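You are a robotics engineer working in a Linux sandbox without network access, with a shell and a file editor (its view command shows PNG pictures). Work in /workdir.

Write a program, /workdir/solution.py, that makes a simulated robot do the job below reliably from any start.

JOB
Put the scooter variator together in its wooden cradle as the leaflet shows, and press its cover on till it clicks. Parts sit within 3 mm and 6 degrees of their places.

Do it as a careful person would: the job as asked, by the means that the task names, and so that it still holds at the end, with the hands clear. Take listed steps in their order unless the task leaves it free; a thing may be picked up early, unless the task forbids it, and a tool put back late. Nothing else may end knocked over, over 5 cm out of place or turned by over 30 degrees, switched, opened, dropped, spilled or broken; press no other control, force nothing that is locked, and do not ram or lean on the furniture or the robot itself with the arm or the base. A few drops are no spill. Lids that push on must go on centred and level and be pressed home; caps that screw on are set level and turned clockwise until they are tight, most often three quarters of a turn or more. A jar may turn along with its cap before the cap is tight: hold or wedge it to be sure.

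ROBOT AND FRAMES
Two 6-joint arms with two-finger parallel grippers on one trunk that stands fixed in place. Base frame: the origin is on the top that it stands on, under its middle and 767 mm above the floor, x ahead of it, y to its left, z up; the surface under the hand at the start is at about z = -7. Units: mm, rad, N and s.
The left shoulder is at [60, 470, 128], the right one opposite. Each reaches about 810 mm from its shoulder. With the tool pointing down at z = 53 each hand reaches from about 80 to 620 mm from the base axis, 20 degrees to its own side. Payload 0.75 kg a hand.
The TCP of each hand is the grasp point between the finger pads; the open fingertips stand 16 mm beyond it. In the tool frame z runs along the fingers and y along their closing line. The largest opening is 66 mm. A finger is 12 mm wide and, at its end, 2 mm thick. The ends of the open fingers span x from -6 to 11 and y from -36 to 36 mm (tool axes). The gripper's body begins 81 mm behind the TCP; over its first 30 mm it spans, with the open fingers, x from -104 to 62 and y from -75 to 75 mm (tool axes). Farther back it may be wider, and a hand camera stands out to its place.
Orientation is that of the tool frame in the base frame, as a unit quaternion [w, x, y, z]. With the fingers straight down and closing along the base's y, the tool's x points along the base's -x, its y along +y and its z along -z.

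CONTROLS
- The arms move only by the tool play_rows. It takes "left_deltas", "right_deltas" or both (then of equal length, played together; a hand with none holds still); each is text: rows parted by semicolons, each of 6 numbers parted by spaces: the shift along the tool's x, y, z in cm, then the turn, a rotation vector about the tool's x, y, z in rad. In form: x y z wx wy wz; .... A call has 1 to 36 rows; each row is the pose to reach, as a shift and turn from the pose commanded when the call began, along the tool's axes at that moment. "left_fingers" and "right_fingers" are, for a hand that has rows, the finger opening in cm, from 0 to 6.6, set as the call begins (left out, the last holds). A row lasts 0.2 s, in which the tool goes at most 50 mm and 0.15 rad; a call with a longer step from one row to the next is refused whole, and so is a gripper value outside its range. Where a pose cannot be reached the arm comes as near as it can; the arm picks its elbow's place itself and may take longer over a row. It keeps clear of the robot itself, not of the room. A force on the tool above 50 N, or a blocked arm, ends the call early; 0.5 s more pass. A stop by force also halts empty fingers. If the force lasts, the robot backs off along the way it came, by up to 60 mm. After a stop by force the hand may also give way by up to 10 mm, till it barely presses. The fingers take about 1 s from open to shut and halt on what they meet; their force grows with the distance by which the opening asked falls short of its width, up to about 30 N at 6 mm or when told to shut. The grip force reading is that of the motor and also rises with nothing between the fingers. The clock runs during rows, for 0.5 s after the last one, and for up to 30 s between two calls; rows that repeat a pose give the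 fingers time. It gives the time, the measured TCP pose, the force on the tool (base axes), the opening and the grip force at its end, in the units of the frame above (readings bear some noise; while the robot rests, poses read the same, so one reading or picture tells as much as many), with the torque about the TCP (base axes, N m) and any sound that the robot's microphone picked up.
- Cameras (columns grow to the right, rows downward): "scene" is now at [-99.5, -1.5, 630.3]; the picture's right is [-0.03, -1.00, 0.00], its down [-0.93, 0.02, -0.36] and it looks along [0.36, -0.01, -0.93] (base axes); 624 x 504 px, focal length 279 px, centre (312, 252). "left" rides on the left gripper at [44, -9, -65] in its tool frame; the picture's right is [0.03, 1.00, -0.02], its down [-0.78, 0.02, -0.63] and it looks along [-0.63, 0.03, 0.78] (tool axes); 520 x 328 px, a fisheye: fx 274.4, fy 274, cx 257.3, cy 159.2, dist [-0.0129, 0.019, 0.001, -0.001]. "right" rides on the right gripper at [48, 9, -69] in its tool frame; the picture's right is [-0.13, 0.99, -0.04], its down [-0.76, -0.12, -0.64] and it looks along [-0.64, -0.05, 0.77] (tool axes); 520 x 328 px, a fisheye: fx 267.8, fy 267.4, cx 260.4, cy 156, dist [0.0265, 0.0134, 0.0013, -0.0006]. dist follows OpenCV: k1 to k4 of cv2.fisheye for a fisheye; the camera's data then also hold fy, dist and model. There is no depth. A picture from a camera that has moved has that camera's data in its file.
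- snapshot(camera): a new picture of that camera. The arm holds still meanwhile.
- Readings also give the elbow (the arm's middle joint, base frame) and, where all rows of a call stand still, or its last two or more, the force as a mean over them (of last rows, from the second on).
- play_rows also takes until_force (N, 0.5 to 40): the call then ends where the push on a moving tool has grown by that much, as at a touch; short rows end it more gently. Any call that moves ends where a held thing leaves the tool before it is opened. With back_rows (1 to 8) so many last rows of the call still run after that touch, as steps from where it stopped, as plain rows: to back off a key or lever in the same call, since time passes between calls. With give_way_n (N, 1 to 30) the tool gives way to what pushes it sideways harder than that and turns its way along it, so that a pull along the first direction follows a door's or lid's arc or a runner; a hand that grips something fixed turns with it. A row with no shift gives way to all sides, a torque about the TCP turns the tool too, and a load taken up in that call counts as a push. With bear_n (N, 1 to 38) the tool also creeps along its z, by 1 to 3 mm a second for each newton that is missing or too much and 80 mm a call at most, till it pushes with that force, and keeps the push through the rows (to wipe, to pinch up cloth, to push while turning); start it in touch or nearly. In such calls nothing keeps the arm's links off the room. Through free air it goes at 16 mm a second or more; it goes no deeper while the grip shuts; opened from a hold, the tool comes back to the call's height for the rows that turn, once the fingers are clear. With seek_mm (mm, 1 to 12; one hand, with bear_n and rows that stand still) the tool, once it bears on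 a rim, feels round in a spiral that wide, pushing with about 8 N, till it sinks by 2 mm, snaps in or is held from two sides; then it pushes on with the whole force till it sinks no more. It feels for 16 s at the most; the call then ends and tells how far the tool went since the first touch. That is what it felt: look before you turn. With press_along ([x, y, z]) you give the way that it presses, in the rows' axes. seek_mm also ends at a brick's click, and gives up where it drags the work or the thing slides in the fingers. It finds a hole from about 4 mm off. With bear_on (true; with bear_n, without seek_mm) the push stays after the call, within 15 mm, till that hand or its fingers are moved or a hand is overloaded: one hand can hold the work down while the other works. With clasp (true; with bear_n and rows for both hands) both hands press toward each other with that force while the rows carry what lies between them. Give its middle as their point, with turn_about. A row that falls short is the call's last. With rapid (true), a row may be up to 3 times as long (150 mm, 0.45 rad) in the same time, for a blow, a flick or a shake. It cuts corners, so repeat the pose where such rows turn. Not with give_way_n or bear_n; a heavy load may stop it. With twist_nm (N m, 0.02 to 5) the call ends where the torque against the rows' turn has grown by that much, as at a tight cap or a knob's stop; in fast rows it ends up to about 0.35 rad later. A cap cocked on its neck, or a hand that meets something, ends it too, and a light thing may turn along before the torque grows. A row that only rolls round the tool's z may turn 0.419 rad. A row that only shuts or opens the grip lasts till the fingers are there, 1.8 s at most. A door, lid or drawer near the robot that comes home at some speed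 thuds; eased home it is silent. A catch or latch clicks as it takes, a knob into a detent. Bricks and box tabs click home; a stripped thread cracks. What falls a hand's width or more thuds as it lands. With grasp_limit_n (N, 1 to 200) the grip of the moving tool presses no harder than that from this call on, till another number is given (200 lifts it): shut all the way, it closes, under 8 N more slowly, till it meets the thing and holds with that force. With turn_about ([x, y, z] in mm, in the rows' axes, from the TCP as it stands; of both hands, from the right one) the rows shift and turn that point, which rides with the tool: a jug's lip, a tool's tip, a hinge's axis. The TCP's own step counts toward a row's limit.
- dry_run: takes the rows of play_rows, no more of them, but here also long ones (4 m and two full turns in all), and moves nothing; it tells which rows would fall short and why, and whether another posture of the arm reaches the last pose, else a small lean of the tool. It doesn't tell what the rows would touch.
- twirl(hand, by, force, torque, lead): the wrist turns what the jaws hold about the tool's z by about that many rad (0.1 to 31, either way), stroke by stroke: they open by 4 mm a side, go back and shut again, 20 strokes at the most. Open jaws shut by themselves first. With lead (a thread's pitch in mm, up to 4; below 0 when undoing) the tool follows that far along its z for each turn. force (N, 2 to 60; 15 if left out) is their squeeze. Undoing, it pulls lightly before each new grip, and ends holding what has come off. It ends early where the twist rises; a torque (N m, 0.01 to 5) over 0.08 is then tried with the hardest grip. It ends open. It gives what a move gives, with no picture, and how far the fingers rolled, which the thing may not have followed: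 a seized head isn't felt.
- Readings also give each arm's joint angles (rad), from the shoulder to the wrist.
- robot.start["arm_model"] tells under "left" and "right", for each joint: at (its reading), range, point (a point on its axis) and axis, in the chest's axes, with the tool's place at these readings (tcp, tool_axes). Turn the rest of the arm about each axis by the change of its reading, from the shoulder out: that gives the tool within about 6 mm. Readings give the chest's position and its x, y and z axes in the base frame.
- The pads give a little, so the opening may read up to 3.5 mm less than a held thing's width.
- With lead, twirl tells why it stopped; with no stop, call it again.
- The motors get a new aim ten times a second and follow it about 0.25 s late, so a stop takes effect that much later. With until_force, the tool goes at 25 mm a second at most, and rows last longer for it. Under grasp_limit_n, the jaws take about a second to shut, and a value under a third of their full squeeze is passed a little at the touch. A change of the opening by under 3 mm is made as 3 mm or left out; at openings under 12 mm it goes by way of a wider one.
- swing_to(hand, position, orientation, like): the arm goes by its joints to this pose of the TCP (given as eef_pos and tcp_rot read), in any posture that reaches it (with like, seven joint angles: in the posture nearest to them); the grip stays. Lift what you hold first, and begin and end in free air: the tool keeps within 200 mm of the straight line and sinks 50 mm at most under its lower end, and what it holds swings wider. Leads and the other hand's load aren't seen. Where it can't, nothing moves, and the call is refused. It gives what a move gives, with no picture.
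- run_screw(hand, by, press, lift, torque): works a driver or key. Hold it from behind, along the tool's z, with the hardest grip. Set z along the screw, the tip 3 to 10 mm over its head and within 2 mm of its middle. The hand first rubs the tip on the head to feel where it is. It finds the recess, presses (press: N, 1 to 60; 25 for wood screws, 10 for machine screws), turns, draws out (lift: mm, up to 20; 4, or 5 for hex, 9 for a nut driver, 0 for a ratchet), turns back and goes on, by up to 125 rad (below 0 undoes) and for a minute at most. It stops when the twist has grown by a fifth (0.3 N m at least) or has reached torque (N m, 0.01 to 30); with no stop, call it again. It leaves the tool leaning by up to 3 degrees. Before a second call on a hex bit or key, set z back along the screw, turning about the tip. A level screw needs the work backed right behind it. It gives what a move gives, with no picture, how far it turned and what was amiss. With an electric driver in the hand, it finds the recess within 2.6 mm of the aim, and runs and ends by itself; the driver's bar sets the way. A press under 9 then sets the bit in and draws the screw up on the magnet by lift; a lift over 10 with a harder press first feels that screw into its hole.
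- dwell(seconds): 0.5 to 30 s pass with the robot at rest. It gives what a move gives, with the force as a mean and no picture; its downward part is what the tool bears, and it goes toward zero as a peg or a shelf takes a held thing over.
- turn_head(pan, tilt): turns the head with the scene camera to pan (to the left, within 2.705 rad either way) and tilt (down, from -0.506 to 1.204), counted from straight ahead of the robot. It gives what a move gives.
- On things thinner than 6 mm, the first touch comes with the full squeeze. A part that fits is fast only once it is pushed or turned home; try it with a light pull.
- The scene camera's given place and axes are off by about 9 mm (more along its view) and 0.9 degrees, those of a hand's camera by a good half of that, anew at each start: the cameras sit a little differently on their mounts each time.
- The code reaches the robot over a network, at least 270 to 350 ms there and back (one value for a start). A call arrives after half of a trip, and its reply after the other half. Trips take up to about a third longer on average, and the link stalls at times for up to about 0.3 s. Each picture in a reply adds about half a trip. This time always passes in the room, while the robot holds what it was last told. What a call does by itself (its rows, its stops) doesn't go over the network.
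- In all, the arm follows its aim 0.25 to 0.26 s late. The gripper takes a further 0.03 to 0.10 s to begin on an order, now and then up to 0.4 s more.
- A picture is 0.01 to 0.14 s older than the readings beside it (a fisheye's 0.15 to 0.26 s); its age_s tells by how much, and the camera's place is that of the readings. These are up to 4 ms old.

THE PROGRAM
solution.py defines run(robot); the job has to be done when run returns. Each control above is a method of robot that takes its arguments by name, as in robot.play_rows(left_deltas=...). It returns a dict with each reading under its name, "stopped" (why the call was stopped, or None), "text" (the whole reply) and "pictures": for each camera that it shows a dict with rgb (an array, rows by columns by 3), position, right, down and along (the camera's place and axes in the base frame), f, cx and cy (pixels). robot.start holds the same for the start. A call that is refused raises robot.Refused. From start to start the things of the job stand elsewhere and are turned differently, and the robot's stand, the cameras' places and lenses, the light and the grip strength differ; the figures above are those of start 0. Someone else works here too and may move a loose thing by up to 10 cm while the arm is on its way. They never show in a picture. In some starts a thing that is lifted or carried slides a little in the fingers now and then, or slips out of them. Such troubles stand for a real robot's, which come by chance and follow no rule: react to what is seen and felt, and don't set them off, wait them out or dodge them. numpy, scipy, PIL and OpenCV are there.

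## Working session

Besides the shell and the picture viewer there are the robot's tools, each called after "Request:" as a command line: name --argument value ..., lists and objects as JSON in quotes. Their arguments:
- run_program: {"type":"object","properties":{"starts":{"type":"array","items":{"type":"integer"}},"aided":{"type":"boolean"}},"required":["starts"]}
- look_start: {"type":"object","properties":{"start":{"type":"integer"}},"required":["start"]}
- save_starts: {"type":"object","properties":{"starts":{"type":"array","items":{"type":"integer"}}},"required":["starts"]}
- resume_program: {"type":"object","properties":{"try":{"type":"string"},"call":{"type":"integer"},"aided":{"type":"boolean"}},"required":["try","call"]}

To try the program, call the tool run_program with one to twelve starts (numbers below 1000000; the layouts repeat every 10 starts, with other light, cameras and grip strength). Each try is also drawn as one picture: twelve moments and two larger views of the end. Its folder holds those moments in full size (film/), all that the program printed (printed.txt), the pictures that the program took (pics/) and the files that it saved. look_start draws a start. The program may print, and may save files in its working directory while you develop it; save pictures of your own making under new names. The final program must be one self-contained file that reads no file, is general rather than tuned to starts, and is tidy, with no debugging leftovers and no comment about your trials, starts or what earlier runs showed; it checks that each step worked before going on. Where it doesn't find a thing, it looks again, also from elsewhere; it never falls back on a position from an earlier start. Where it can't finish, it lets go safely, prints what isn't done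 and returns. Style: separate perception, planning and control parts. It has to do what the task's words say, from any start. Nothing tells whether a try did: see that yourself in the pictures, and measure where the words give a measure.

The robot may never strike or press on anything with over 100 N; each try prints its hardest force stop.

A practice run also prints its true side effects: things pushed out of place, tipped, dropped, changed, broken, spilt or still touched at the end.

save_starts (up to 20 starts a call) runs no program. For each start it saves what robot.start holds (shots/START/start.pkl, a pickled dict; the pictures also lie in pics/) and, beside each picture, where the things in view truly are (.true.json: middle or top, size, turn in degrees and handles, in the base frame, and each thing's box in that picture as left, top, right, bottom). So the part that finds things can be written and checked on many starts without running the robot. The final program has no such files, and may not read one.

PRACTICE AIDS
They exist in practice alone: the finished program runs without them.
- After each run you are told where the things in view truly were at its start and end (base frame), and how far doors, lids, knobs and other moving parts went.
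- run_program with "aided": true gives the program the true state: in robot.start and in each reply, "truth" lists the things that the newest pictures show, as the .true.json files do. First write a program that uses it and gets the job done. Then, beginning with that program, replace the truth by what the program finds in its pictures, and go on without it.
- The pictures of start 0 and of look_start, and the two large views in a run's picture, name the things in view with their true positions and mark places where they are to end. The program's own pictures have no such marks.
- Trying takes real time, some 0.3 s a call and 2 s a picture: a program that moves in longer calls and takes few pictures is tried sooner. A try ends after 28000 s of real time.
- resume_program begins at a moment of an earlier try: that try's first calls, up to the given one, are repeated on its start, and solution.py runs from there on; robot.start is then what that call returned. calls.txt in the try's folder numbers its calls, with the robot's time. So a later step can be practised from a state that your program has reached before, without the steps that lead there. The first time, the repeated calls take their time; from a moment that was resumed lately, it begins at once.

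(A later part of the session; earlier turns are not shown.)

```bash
        return self.reply[f"{self.hand}_wrist_force"][2]

    def listen(self, reply):
        self.heard_click |= any(word in str(reply.get("heard")) for word in ("snap", "click"))
        return reply

    def read(self, reply):''')
sub('60','self.reply, self.opening = reply, reply[','self.reply, self.opening = self.listen(reply), reply[')
sub('60','picture = self.robot.snapshot(camera=self.hand)["pictures"]','picture = self.listen(self.robot.snapshot(camera=self.hand))["pictures"]')
between('60','    def nudge(','    def set_fingers(','''    def rise(self, height, step=7):
        self.follow(straight(self.pose, shift(z=height) @ self.pose, step))

    def nudge(self, move):
        """Shifts the command; unlike a change of its orientation, that hardly shakes the hand."""
        self.play([self.chain.solve(shift(*move) @ self.chain.forward(self.aim))])

    def creep(self, point, goal, step=2.5):
        """Lowers a point of the tool frame to goal in small steps, steering it along the plumb line.

        Ends early where the hand is held up with a few newtons; returns the height left.
        """
        outward = turn(Z, self.joints[0])[:3, 0]
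        axes = np.array([outward, np.cross(Z, outward), Z])
        miss, free_forces = axes @ (apply(self.pose, point) - goal), [8.0]
        side, level = np.sign(self.aim[0] - self.joints[0]), miss[2]
        for _ in range(int(level / step) + 12):
            if miss[2] < 0.5:
                break
            stride = min(step, max(level, 0))
            level -= stride
            sideways = -0.6 * miss[1] * (abs(miss[1]) > 0.25)
            if sideways * side < 0:
                side, sideways = -side, sideways - side
            sink = np.clip(0.6 * (miss[2] - level) + 0.4 * stride, 1.1, 1.3 * step)
            self.nudge(axes.T @ np.clip((-0.35 * miss[0], sideways, -sink), -10, 10))
            before, miss = miss[2], axes @ (apply(self.pose, point) - goal)
            LOG('      creep',miss,'sink %.1f'%sink,self.reply[self.hand+'_wrist_force'])
            if before - miss[2] > 0.6 * sink:
                free_forces.append(self.upward_force)
            elif self.upward_force > max(2.0, np.median(free_forces)) + 4.5:
                break
        return miss[2]

    def burden(self):
        """The weight that hangs on the hand; going up and then down cancels the joints' friction."""
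        self.rise(10, 3)
        going_up = self.upward_force
        self.rise(-8, 3)
        LOG('  burden',going_up,self.upward_force)
        return -(going_up + self.upward_force) / 2

    def press(self, most=40.0):
        """Pushes straight down, harder and harder, till just after a click is heard."""
        for _ in range(30):
            if length(self.reply[f"{self.hand}_wrist_force"]) > most:
                break
            last = self.heard_click
            self.nudge(-2.5 * Z)
            LOG('      press',tips_of(self.pose),self.reply[self.hand+'_wrist_force'])
            if last:
                break
        for _ in range(30):
            if self.upward_force < 8:
                break
            self.nudge(min(6.0, self.upward_force / 4) * Z)

''')
sub('60','''    def set_fingers(self, opening, **options):
        self.play([self.aim], opening, **options)''','''    def set_fingers(self, opening):
        self.play([self.aim], opening)''')
sub('60','def play(self, aims, opening=None, **options):','def play(self, aims, opening=None):')
sub('60','''        if opening is not None:
            options[f"{self.hand}_fingers"] = float(np.clip(opening, 0, WIDE)) / 10
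''','''        options = {} if opening is None else {f"{self.hand}_fingers": float(np.clip(opening, 0, WIDE)) / 10}
''')
sub('60','def follow(self, poses, opening=None, **options):','def follow(self, poses, opening=None):')
sub('60','self.play(aims + aims[-1:], opening, **options)','self.play(aims + aims[-1:], opening)')
sub('/workdir/dev/hooks.py',"hand=job.arm.hand,bench","hand=job.arm.hand,counts=(job.surveys,job.setbacks),bench")
sub('/workdir/dev/hooks.py',"job.arm=job.arms[d['hand']]\n","job.arm=job.arms[d['hand']];job.surveys,job.setbacks=d.get('counts',(1,0));vars(job.bench).setdefault('stands',[])\n")
sub('/workdir/dev/lib.py',"job.arm=job.arms[d['hand']]\n","job.arm=job.arms[d['hand']];vars(job.bench).setdefault('stands',[])\n")
E
cat > /tmp/a.py <<'E'
exec(open('/workdir/dev/lib.py').read())
LOG=print
run='019_start49';R=replay(run);ims=[]
for n in (310,348):
    job=job_at(run,n);b=job.bench;views=[R[k][4] for k in (n-4,n-2,n)]
    t=time.time();track_pulley(b,views);print(time.time()-t);check_seats(b,SLIDE,views);print(time.time()-t)
    s=[p for p in b.loose if b.on_pulley(p)]
    for p in s:
        ims+=[crop(v,p.position,22,250,[visible_edges(p,v,b.others(p))[1]]) for v in views]
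        t=time.time();print(DESCRIBE(job.planner.fitting(p)),time.time()-t);print(DESCRIBE(job.planner.turning(p)),time.time()-t)
job=job_at(run,247);b=job.bench;views=[R[k][4] for k in (243,245,247)];b.fitted.pop(2);t=time.time();p=find_stray(b,ROLLER,views);print(REL(b.pulley,p),p.match,time.time()-t)
pl=[p for p in b.loose if p.shape is PLATE][0]
vs=best_views([R[k][4] for k in R if k>262 and R[k][4]],pl.position,(),3)
ims+=[crop(v,pl.position,40,250,[v.project(pl.to_base(ring(26,0,60)[:,:3]))]) for v in vs]
cv2.imwrite('/tmp/a.png',mont(ims,6))
E
python /tmp/a.py
```

```text
  track [-0.    0.   -0.01 -0.   -0.04 -0.01] 0.82
0.7689611911773682
    seen r 41.40 a -118.9 z -1.86 yaw -261.6 tilt 60.7 0.40 False
7.274562120437622
  track [-0.01 -0.   -0.    0.03 -0.05 -0.  ] 0.78
0.7978897094726562
    seen r 37.55 a 119.8 z 3.56 yaw -240.0 tilt 0.7 0.76 True
    seen r 35.62 a 5.0 z 11.33 yaw -6.1 tilt 35.3 0.76 False
4.233450412750244
None 0.25134778022766113
left yaw -204 pitch 16 room 0.80 -> yaw -90 pitch -16 room 0.60 w 12.8/21.8 0.5032243728637695
r 24.32 a 150.4 z -8.26 yaw -208.6 tilt 2.6 0.7750119258935438 0.9898416996002197
```

View /tmp/a.png

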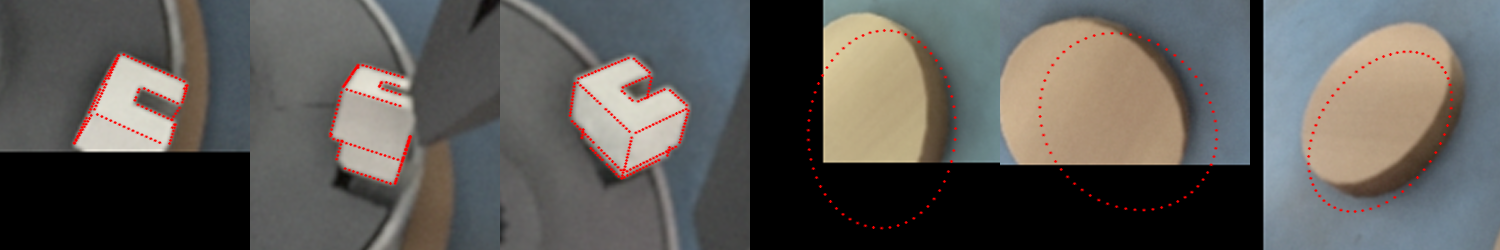

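```bash
cd /workdir && wc -l src/* dev/* && cat dev/build.sh dev/resume.sh
```

```text
    33 src/00_head.py
   105 src/10_geometry.py
   351 src/15_shapes.py
   137 src/20_views.py
   102 src/25_fit.py
    98 src/28_bench.py
   167 src/30_calibration.py
   150 src/35_find.py
    77 src/40_assembly.py
   135 src/50_plan.py
   116 src/55_transfer.py
   145 src/60_arm.py
   335 src/70_job.py
    28 dev/base0.py
    57 dev/base1.py
     3 dev/build.sh
    91 dev/cal1.py
    20 dev/cal1b.py
    46 dev/cal1c.py
     6 dev/cal2.py
    32 dev/cal3.py
    20 dev/det.py
    39 dev/dims.py
     7 dev/ed.py
    47 dev/errfit.py
    36 dev/fing.py
    11 dev/fr.py
    74 dev/hooks.py
    11 dev/kin0.py
    67 dev/lib.py
    17 dev/mkcal.py
    28 dev/mont.py
    12 dev/plot.py
    27 dev/prof.py
     3 dev/resume.sh
   101 dev/sfm.py
    11 dev/show.py
    11 dev/t.py
    15 dev/t2.py
    25 dev/x1.py
    35 dev/x2.py
    38 dev/x3.py
    14 dev/x4.py
  2883 total
#!/bin/bash
# build.sh [main file] : dev build with hooks
cd /workdir; cat src/*.py "$@" dev/hooks.py > solution.py
#!/bin/bash
# resume.sh RUN CALL [x.py]: dev build that starts from a checkpoint
cd /workdir; r=$1; n=$2; shift 2; dev/build.sh "$@"; echo "_N=$n;_STATE='$(base64 -w0 runs/$r/ck/$n.pkl)'" >> solution.py
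```

```bash
cd /workdir && cat src/00_head.py src/10_geometry.py src/15_shapes.py
```

```text
"""Assembles a scooter variator: six rollers, the ramp plate, three slide pieces and the cover.

The arms first survey the bench, and the survey pictures calibrate their joints and cameras.
Every part is then found by fitting its edge model to hand-camera pictures: where it lies,
how it sits in the fingers, and how it has come to rest in the pulley.

Units are mm, rad and N. Poses are 4 x 4 matrices, in the base frame unless named otherwise.
"""
import itertools
from contextlib import suppress
from dataclasses import dataclass, field
from functools import cache, cached_property

import cv2
import numpy as np
from scipy import ndimage
from scipy.optimize import least_squares
from scipy.spatial import ConvexHull
from scipy.spatial.transform import Rotation

HANDS = ("left", "right")
DEG = np.pi / 180
X, Y, Z = np.eye(3)


class Setback(Exception):
    """An attempt went wrong; it may be made again after a fresh look."""


class Unfinished(Exception):
    """A step of the job can't be completed."""


# ======================================================================================
# Geometry
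# ======================================================================================

def pose_of(rotation=np.eye(3), position=(0, 0, 0)):
    pose = np.eye(4)
    pose[:3, :3], pose[:3, 3] = rotation, position
    return pose


def shift(x=0.0, y=0.0, z=0.0):
    return pose_of(position=(x, y, z))


def turn(axis, angle):
    return pose_of(cv2.Rodrigues(np.asarray(axis, float) * angle)[0])


def twist(step):
    """The pose made of a shift step[:3] and a rotation vector step[3:6]."""
    return shift(*step[:3]) @ turn(step[3:6], 1.0)


def untwist(pose):
    return np.r_[pose[:3, 3], Rotation.from_matrix(pose[:3, :3]).as_rotvec()]


def inverse(pose):
    return pose_of(pose[:3, :3].T, -pose[:3, :3].T @ pose[:3, 3])


def apply(pose, points):
    return np.asarray(points, float) @ pose[:3, :3].T + pose[:3, 3]


def length(vectors):
    return np.linalg.norm(vectors, axis=-1)


def unit(vectors):
    return vectors / (length(vectors)[..., None] + 1e-12)


def wrap(angle, period=2 * np.pi):
    return (angle + period / 2) % period - period / 2


def heading(vector):
    return np.arctan2(vector[1], vector[0])


def angle_between(a, b):
    return np.arccos(np.clip(unit(a) @ unit(b), -1, 1))


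def grid(*axes):
    """All combinations of the given values, one to a row."""
    return np.stack(np.meshgrid(*axes, indexing="ij"), -1).reshape(-1, len(axes)).astype(float)


class Chain:
    """Kinematics of one arm: waist, shoulder, elbow and a spherical wrist."""

    def __init__(self, start, hand):
        model = start["arm_model"][hand]
        self.used = [k for k, axis in enumerate(model["axis"]) if any(axis)]
        to_zero, points, axes = np.eye(4), [], []
        for k in self.used:
            point, axis = np.array(model["point"][k]), unit(np.array(model["axis"][k]))
            points.append(apply(to_zero, point))
            axes.append(to_zero[:3, :3] @ axis)
            to_zero = to_zero @ shift(*point) @ turn(axis, -model["at"][k]) @ shift(*-point)
        self.signs = np.sign(np.sum(axes, axis=1))
        self.low, self.high = np.sort(np.array(model["range"])[self.used].T * self.signs, axis=0)
        chest = np.round(start["chest position"])
        self.shoulder = chest + points[1]
        self.upper = (points[2] - points[1]) * (1, 0, 1)
        self.fore = length(points[4] - points[2])
        self.hand = length(apply(to_zero, model["tcp"]) - points[4])
        axes = Rotation.from_matrix(np.transpose(model["tool_axes"])).as_matrix()
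        self.start_pose = pose_of(axes, chest + model["tcp"])

    def forward(self, joints):
        a = joints
        elbow = shift(*self.shoulder) @ turn(Z, a[0]) @ turn(Y, a[1]) @ shift(*self.upper)
        wrist = elbow @ turn(Y, a[2]) @ shift(z=self.fore)
        return wrist @ turn(Z, a[3]) @ turn(Y, a[4]) @ turn(Z, a[5]) @ shift(z=self.hand)

    def solve(self, pose):
        """Joint angles for a tool pose, elbow up; a pose too far away stretches the arm."""
        wrist = pose[:3, 3] - self.hand * pose[:3, 2] - self.shoulder
        upper, crook = length(self.upper), np.arctan2(self.upper[0], self.upper[2])
        cosine = (wrist @ wrist - upper ** 2 - self.fore ** 2) / (2 * upper * self.fore)
        bend = np.arccos(np.clip(cosine, -1, 1))
        inner = np.arctan2(self.fore * np.sin(bend), upper + self.fore * np.cos(bend))
        waist, lift = heading(wrist), np.arctan2(length(wrist[:2]), wrist[2]) - inner - crook
        m = (turn(Z, waist) @ turn(Y, lift + bend + crook))[:3, :3].T @ pose[:3, :3]
        return np.array([waist, lift, bend + crook, np.arctan2(m[1, 2], m[0, 2]),
                         np.arccos(np.clip(m[2, 2], -1, 1)), np.arctan2(m[2, 1], -m[2, 0])])

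    def room(self, joints):
        """The angle left to the nearest joint limit or singular posture."""
        return min(*(joints - self.low), *(self.high - joints), joints[2] - 0.4, joints[4] - 0.2)


# ======================================================================================
# Models of the parts and the hand
#
# Edges are arrays with a point and its tangent in each row. Bulk is a list of rough blocks
# for the hands to keep off. The sizes are nominal: one scale factor, measured on the
# pulley, applies to all parts.
# ======================================================================================

SKIN = 0.2      # solids are this much smaller than their edges, so as not to hide them


def lines(*corners, spacing=0.8):
    """Edge samples along a chain of straight lines."""
    rows = []
    for a, b in itertools.pairwise(np.array(corners, float)):
        count = max(1, round(length(b - a) / spacing))
        rows += [np.r_[a + (b - a) * (k + 1) / (count + 1), unit(b - a)] for k in range(count)]
    return np.array(rows)


def ring(radius, z, count, start=0.0, end=2 * np.pi):
    """Edge samples along an arc about the z axis."""
    angles = start + (np.arange(count) + 0.5) / count * (end - start)
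    cos, sin, flat = np.cos(angles), np.sin(angles), np.zeros(count)
    return np.c_[radius * cos, radius * sin, flat + z, -sin, cos, flat]


def flanks(eye, radius, bottom, top):
    """The two outlines of a cylinder about the z axis, as seen from eye."""
    spread = np.arccos(min(1.0, radius / (length(eye[:2]) + 1e-9)))
    edge = lines((radius, 0, bottom), (radius, 0, top))
    return np.vstack([turned(edge, turn(Z, heading(eye) + side * spread)) for side in (1, -1)])


def turned(edges, pose):
    return apply(pose, edges.reshape(-1, 3)).reshape(-1, 6)


def around(edges, count):
    return np.vstack([turned(edges, turn(Z, 2 * np.pi * k / count)) for k in range(count)])


def mirrored(*edges):
    return np.vstack([*edges, np.vstack(edges) * (1, -1, 1, 1, -1, 1)])


def sector(points, count):
    """Radius, then x and |y| within the nearest of count equal sectors, then z."""
    radius = np.hypot(points[..., 0], points[..., 1])
    angle = wrap(np.arctan2(points[..., 1], points[..., 0]), 2 * np.pi / count)
    return radius, radius * np.cos(angle), np.abs(radius * np.sin(angle)), points[..., 2]


def within(values, low, high):
    return (values > low + SKIN) & (values < high - SKIN)


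def block(half_x, half_y, bottom, top, pose=np.eye(4), rounding=0.0, bore=-np.inf):
    half = np.array([half_x, half_y, (top - bottom) / 2])
    return inverse(pose @ shift(z=(bottom + top) / 2)), half, rounding, bore


def drum(radius, bottom, top, pose=np.eye(4), bore=-np.inf):
    return block(0, 0, bottom, top, pose, radius, bore)


def spun(period, step, *poses):
    """The given poses, each turned about z in steps (degrees)."""
    return [turn(Z, angle * DEG) @ pose for pose in poses for angle in np.arange(0, period, step)]


def leanings(most, step):
    """Turns that lean the z axis every way, about a step apart (degrees)."""
    return [pose for lean in np.arange(0, most + 1, step)
            for pose in spun(360, 360 / max(1, round(360 * np.sin(lean * DEG) / step)), turn(Y, lean * DEG))]


class Shape:
    """What has only bulk; the parts add their edges and tell which points they hide."""

    def __init__(self, *bulk):
        self.bulk = bulk or getattr(self, "bulk", ())

    def outlines(self, eye):
        return np.zeros((0, 6))

    def contains(self, points):
        return np.zeros(points.shape[:-1], bool)

    def uprightness(self, pose):
        return pose[2, 2]


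class Board(Shape):
    """Origin in the middle of the top, x toward the leaflet."""
    half_x, half_y, thickness = 109.5, 267.0, 10.0
    grooves, groove_half = np.array([(-0.85, 162, 0), (-57.8, 162, 0)]), 68.0      # each between two rails
    bulk = [block(half_x, half_y, -thickness, 0),
            *[block(2.2, 68, 0, 3, shift(*groove + x * X)) for groove in grooves for x in (-9, 9)]]

    @cached_property
    def edges(self):
        x, y = self.half_x, self.half_y
        return mirrored(lines((-x, 0, 0), (-x, y, 0), (x, y, 0), (x, 0, 0), spacing=5))


class Pulley(Shape):
    """Origin on the top of the hub, x toward one of the three guide ribs."""
    name = "pulley"
    bore, hub, rim_inner, rim_outer, rim_top = 9.67, 15.8, 45.16, 47.73, 2.13
    wedge_top, channel = -6.8, 8.7
    rib_inner, rib_outer, rib_half, rib_top, rib_ridge = 36.6, 45.2, 1.85, 9.6, 0.9
    cradle_inner, cradle_outer, cradle_top = 51.28, 61.0, -17.26
    height = 30.7
    count, girth, rests = 1, cradle_outer, spun(120, 6, shift(z=height))
    bulk = [drum(cradle_outer, -height, cradle_top), drum(cradle_inner, cradle_top, -10),
            drum(rim_inner, -20, wedge_top), drum(hub, -20, 0),
            drum(rim_outer + 0.5, cradle_top, rim_top, bore=rim_inner),
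            *[block(4.5, 1.8, 0, 10.2, pose=turn(Z, k * 120 * DEG) @ shift(41)) for k in range(3)]]

    @cached_property
    def edges(self):
        wedge = turned(mirrored(lines((18, self.channel, self.wedge_top),
                                      (42, self.channel, self.wedge_top), spacing=2)), turn(Z, 30 * DEG))
        rib = mirrored(lines((self.rib_inner, self.rib_half, -6), (self.rib_inner, self.rib_half, 7.5)),
                       lines((self.rib_outer, self.rib_half, 3), (self.rib_outer, self.rib_half, 7.5)),
                       lines((37.5, self.rib_ridge, self.rib_top), (44, self.rib_ridge, self.rib_top)))
        return np.vstack([ring(self.bore, 0, 48), ring(self.hub, 0, 60), around(wedge, 6), around(rib, 3),
                          ring(self.rim_inner, self.rim_top, 96), ring(self.rim_outer, self.rim_top, 96),
                          ring(self.cradle_inner, self.cradle_top, 96)])

    def outlines(self, eye):
        return flanks(eye, self.hub, -6, 0)

    def contains(self, points):
        r, x, y, z = sector(points, 3)
        across = sector(apply(turn(Z, 30 * DEG), points), 6)[2]
        return (within(r, self.bore, self.hub) & (z < -SKIN)
                | within(r, self.rim_inner, self.rim_outer) & (z < self.rim_top - SKIN)
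                | within(x, self.rib_inner, self.rib_outer) & (y < self.rib_half - SKIN) & (z < 8.5)
                | (r < self.rim_inner) & (across > self.channel) & (z < self.wedge_top - SKIN)
                | within(r, self.rim_inner, self.cradle_outer) & (z < self.cradle_top - SKIN))


class Roller(Shape):
    """Origin in the middle, y along the axis."""
    name = "roller"
    radius, half, bevel, core = 8.65, 6.8, 0.55, 6.2
    to_axis = turn(X, -90 * DEG)
    count, girth, rests = 6, 7.5, spun(180, 15, shift(z=radius)) + [shift(z=half) @ to_axis]
    bulk = [drum(radius, -half, half, to_axis)]
    seats, play = spun(360, 60, turn(Z, 30 * DEG) @ shift(24.7, 0, -9)), (2.0, 4.5)
    twins = spun(360, 180, *[turn(Y, angle * DEG) for angle in range(0, 360, 12)])
    tumbles = [pose @ turn(X, -90 * DEG) for pose in leanings(90, 22.5)]
    grips = [(Y, 2 * half, -2.5), *[(turn(Y, angle * DEG)[:3, 0], 17.3, 3.0) for angle in range(0, 180, 36)]]
    shallow_grip = (Y, 2 * half, -4.5)

    def uprightness(self, pose):
        return -abs(pose[2, 1])

    def tint(self, colours):
        return colours[..., :2].min(-1) - colours[..., 2]

    @cached_property
    def edges(self):
        face = np.vstack([ring(self.radius - self.bevel / 2, self.half - self.bevel / 2, 48),
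                          ring(self.core, self.half, 24)])
        return mirrored(turned(face, self.to_axis))

    def outlines(self, eye):
        return turned(flanks(apply(inverse(self.to_axis), eye), self.radius, -5.5, 5.5), self.to_axis)

    def contains(self, points):
        radial = np.hypot(points[..., 0], points[..., 2]) - self.radius
        axial = np.abs(points[..., 1]) - self.half
        return (radial < -SKIN) & (axial < -SKIN) & (radial + axial < -self.bevel - SKIN)


class Plate(Shape):
    """Origin in the middle of the underside, x toward one of the three notches."""
    name = "ramp plate"
    radius, thickness, notch_floor, notch_half = 44.3, 2.0, 33.0, 5.66
    bore, hub, hub_shoulder, hub_face, height, fillet = 6.16, 13.1, 10.2, 12.3, 11.5, 16.2
    count, girth, rests = 1, radius, spun(120, 6, shift(z=10), shift())
    bulk = [drum(radius, 0, thickness), drum(hub, 0, height)]
    seats, play, twins = [shift()], (1.0, 2.5), spun(360, 120, shift())
    pinch, grips = 7.4, [(pose[:3, 0], 26.2, 1.4) for pose in spun(180, 15, shift())]

    @cached_property
    def edges(self):
        gap, top = np.arcsin(self.notch_half / self.radius), self.thickness
        notch = mirrored(lines((self.notch_floor, 0, top), (self.notch_floor, self.notch_half, top),
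                               (self.radius - 0.5, self.notch_half, top), spacing=0.6))
        rim = [ring(self.radius, z, 36, gap, 120 * DEG - gap) for z in (0, top)]
        return np.vstack([around(np.vstack([notch, *rim]), 3), ring(self.bore, self.height, 36),
                          ring(self.hub_face, self.height, 30), ring(self.fillet, top, 30)])

    def outlines(self, eye):
        return flanks(eye, self.hub, 5, self.hub_shoulder)

    def contains(self, points):
        r, x, y, z = sector(points, 3)
        notch = (x > self.notch_floor - SKIN) & (y < self.notch_half + SKIN)
        return ((r < self.radius - SKIN) & within(z, 0, self.thickness) & ~notch
                | (r < self.hub - SKIN) & within(z, 0, self.height))


class Slide(Shape):
    """A U-shaped head on a narrower stem. Origin in the middle, z to the head, x out of the slot."""
    name = "slide piece"
    half_x, half_y, half_z = 6.2, 7.35, 7.24
    shoulder, stem_back, stem_half, slot_floor, slot_half, bevel = -1.5, -4.3, 5.55, -1.06, 1.94, 1.0
    count, girth = 3, 7.5
    rests = spun(360, 15, shift(z=half_z), shift(z=half_z) @ turn(Y, np.pi),
                  shift(z=half_x) @ turn(Y, np.pi / 2), shift(z=half_x) @ turn(Y, -np.pi / 2),
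                  shift(z=half_y) @ turn(X, np.pi / 2), shift(z=half_y) @ turn(X, -np.pi / 2))
    bulk = [block(half_x, half_y, -half_z, half_z)]
    seats, play, twins = spun(360, 120, shift(37.3, 0, 3.4)), (1.5, 4.5), [shift()]
    tumbles = [lean @ spin for lean in leanings(180, 30) for spin in spun(360, 30, shift())]
    pinch, grips = 2.9, [(Y, 2 * half_y, 1.4), (X, 2 * half_x, 1.4), (Z, 2 * half_z, 1.4)]

    def tint(self, colours):
        return colours.min(-1)

    @cached_property
    def edges(self):
        x, y, z, slot = self.half_x, self.half_y, self.half_z, self.slot_half
        neck, back, stem, bevel = self.shoulder, self.stem_back, self.stem_half, self.bevel
        posts = [(-x, y, neck, z), (x, y, neck, z), (x, slot, 1 - z, z),
                 (back, stem, 1 - z, neck), (x, stem, 1 - z, neck)]
        return mirrored(
            lines((-x, 0, z), (-x, y, z), (x, y, z), (x, slot, z),
                  (self.slot_floor, slot, z), (self.slot_floor, 0, z)),
            lines((-x, 0, neck), (-x, y, neck), (x, y, neck), (x, stem, neck),
                  (back, stem, neck), (back, 0, neck)),
            lines((back + bevel, 0, -z), (back + bevel, stem - bevel, -z), (x, stem - bevel, -z),
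                  (x, slot, -z), (self.slot_floor, slot, -z), (self.slot_floor, 0, -z)),
            *[lines((a, b, low), (a, b, high)) for a, b, low, high in posts])

    def contains(self, points):
        x, y, z = points[..., 0], np.abs(points[..., 1]), points[..., 2]
        head = (x > SKIN - self.half_x) & (y < self.half_y - SKIN) & (z > self.shoulder + SKIN)
        stem = (x > self.stem_back + self.bevel) & (y < self.stem_half - self.bevel)
        slot = (x > self.slot_floor - SKIN) & (y < self.slot_half + SKIN)
        return (head | stem) & ~slot & (x < self.half_x - SKIN) & within(z, -self.half_z, self.half_z)


class Cover(Shape):
    """Origin in the middle of the skirt's lower edge."""
    name = "cover"
    neck_inner, neck, height, roof, roof_radius = 16.75, 18.0, 28.7, 19.25, 45.56
    wall, wall_top, skirt, skirt_top, radius = 46.7, 18.0, 49.2, 8.9, 49.5
    count, girth, rests = 1, 48.0, [shift()]
    bulk = [drum(radius, 0, roof), drum(neck, 0, height)]
    seats, play, twins = [shift(z=-4.6)], (2.6, 3.0), spun(360, 15, shift())
    pinch, grips = 23.2, [(pose[:3, 0], 36.0, 1.4) for pose in spun(180, 15, shift())]

    @cached_property
    def edges(self):
        return np.vstack([ring(self.neck_inner, self.height, 60), ring(self.neck, self.roof, 40),
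                          ring(self.roof_radius, self.roof, 90), ring(self.skirt, self.skirt_top, 60),
                          ring(self.wall, self.wall_top, 60), ring(self.radius, 0, 90)])

    def outlines(self, eye):
        return flanks(eye, self.neck, self.roof + 1, self.height - 1)

    def contains(self, points):
        r, z = np.hypot(points[..., 0], points[..., 1]), points[..., 2]
        return ((r < self.neck - SKIN) & within(z, 0, self.height)
                | (r < self.wall - SKIN) & within(z, 0, self.roof)
                | (r < self.skirt - SKIN) & within(z, 0, self.skirt_top))


class Fingers(Shape):
    """Two wedges that meet at their tips, in the tool frame."""
    tips = np.array([3.3, 0.25, 16.0])

    def __init__(self, opening):
        super().__init__()
        self.half = opening / 2

    def section(self, depth):
        """The corners of the finger on the +y side, this far behind its tip."""
        bulge = np.interp(depth, (0, 55, 62, 70, 80), (0, 0, 4, 5, 1))
        back, front = -2 - 0.39 * depth, 8.5 + 0.27 * depth + bulge
        inner, outer = self.half + 0.11 * depth, self.half + min(1.8 + 0.47 * depth, 31)
        return np.array([(x, y, self.tips[2] - depth) for x, y in
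                         ((back, inner), (front, inner), (front, outer), (back, outer))])

    @cached_property
    def edges(self):
        outline = np.vstack([lines((-19.72, 5.05, -34.57), (-1.62, 0, 15.43), spacing=2),
                             lines((-0.5, 0, 15.43), (7, 0, 15.43), spacing=0.5),
                             lines((8.42, 2.24, 14.43), (13.0, 12.41, -8.57), spacing=1)])
        return mirrored(outline + (0, self.half, 0, 0, 0, 0)) + (0, self.tips[1], 0, 0, 0, 0)

    @cached_property
    def surface(self):
        """Points all over the hand: fingers, finger rail, the two cameras and the wrist."""
        rims = [lines(*self.section(depth), self.section(depth)[0], spacing=3 + depth / 4)[:, :3]
                for depth in (0, 5, 10, 16, 24, 36, 50, 70)]
        corners = [self.section(depth) for depth in (0, 3, 6, 10, 15, 20, 28, 36, 46, 58, 70)]
        blocks = [grid((-25, 0, 25), (50, 75), (-66, -95)), grid((38, 64), (0, 24), (-60, -92)),
                  grid((-107, -85, -60), (0, 24), (-92,)), grid((-117,), (0, 24), (-120,)),
                  grid((-80, -40, 0, 40), (0, 40), (-140,)), grid((-45, 0, 45), (0, 45), (-180, -230))]
        side = np.vstack([*rims, *corners, *blocks])
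        return np.vstack([side, side * (1, -1, 1)])


BOARD, PULLEY, ROLLER, PLATE, SLIDE, COVER = Board(), Pulley(), Roller(), Plate(), Slide(), Cover()
ORDER = ROLLER, PLATE, SLIDE, COVER         # the leaflet's order of assembly
STAND = Shape(drum(26, -10, 0))             # the wooden disc under the ramp plate


@dataclass(eq=False)
class Thing:
    """A shape at a pose; match tells how well its edges were borne out, from 0 to 1."""
    shape: object
    pose: np.ndarray
    scale: float = 1.0
    match: float = 0.0
    evidence: float = 0.0

    @property
    def position(self):
        return self.pose[:3, 3]

    def at(self, pose):
        return Thing(self.shape, pose, self.scale)

    def to_base(self, points):
        return apply(self.pose, np.asarray(points, float) * self.scale)

    def to_own(self, points):
        return apply(inverse(self.pose), points) / self.scale

    def contains(self, points):
        return self.shape.contains(self.to_own(points))

    def distance(self, points):
        """How far points are from the thing's bulk; below zero inside it."""
        own, nearest = self.to_own(points), np.inf
        for to_block, half, rounding, bore in self.shape.bulk:
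            over = np.abs(apply(to_block, own)) - half
            beside = length(np.maximum(over[..., :2], 0)) + np.minimum(over[..., :2].max(-1), 0) - rounding
            beside = np.maximum(beside, bore - length(over[..., :2]))
            outside = np.hypot(np.maximum(beside, 0), np.maximum(over[..., 2], 0))
            nearest = np.minimum(nearest, outside + np.minimum(np.maximum(beside, over[..., 2]), 0))
        return nearest * self.scale
```

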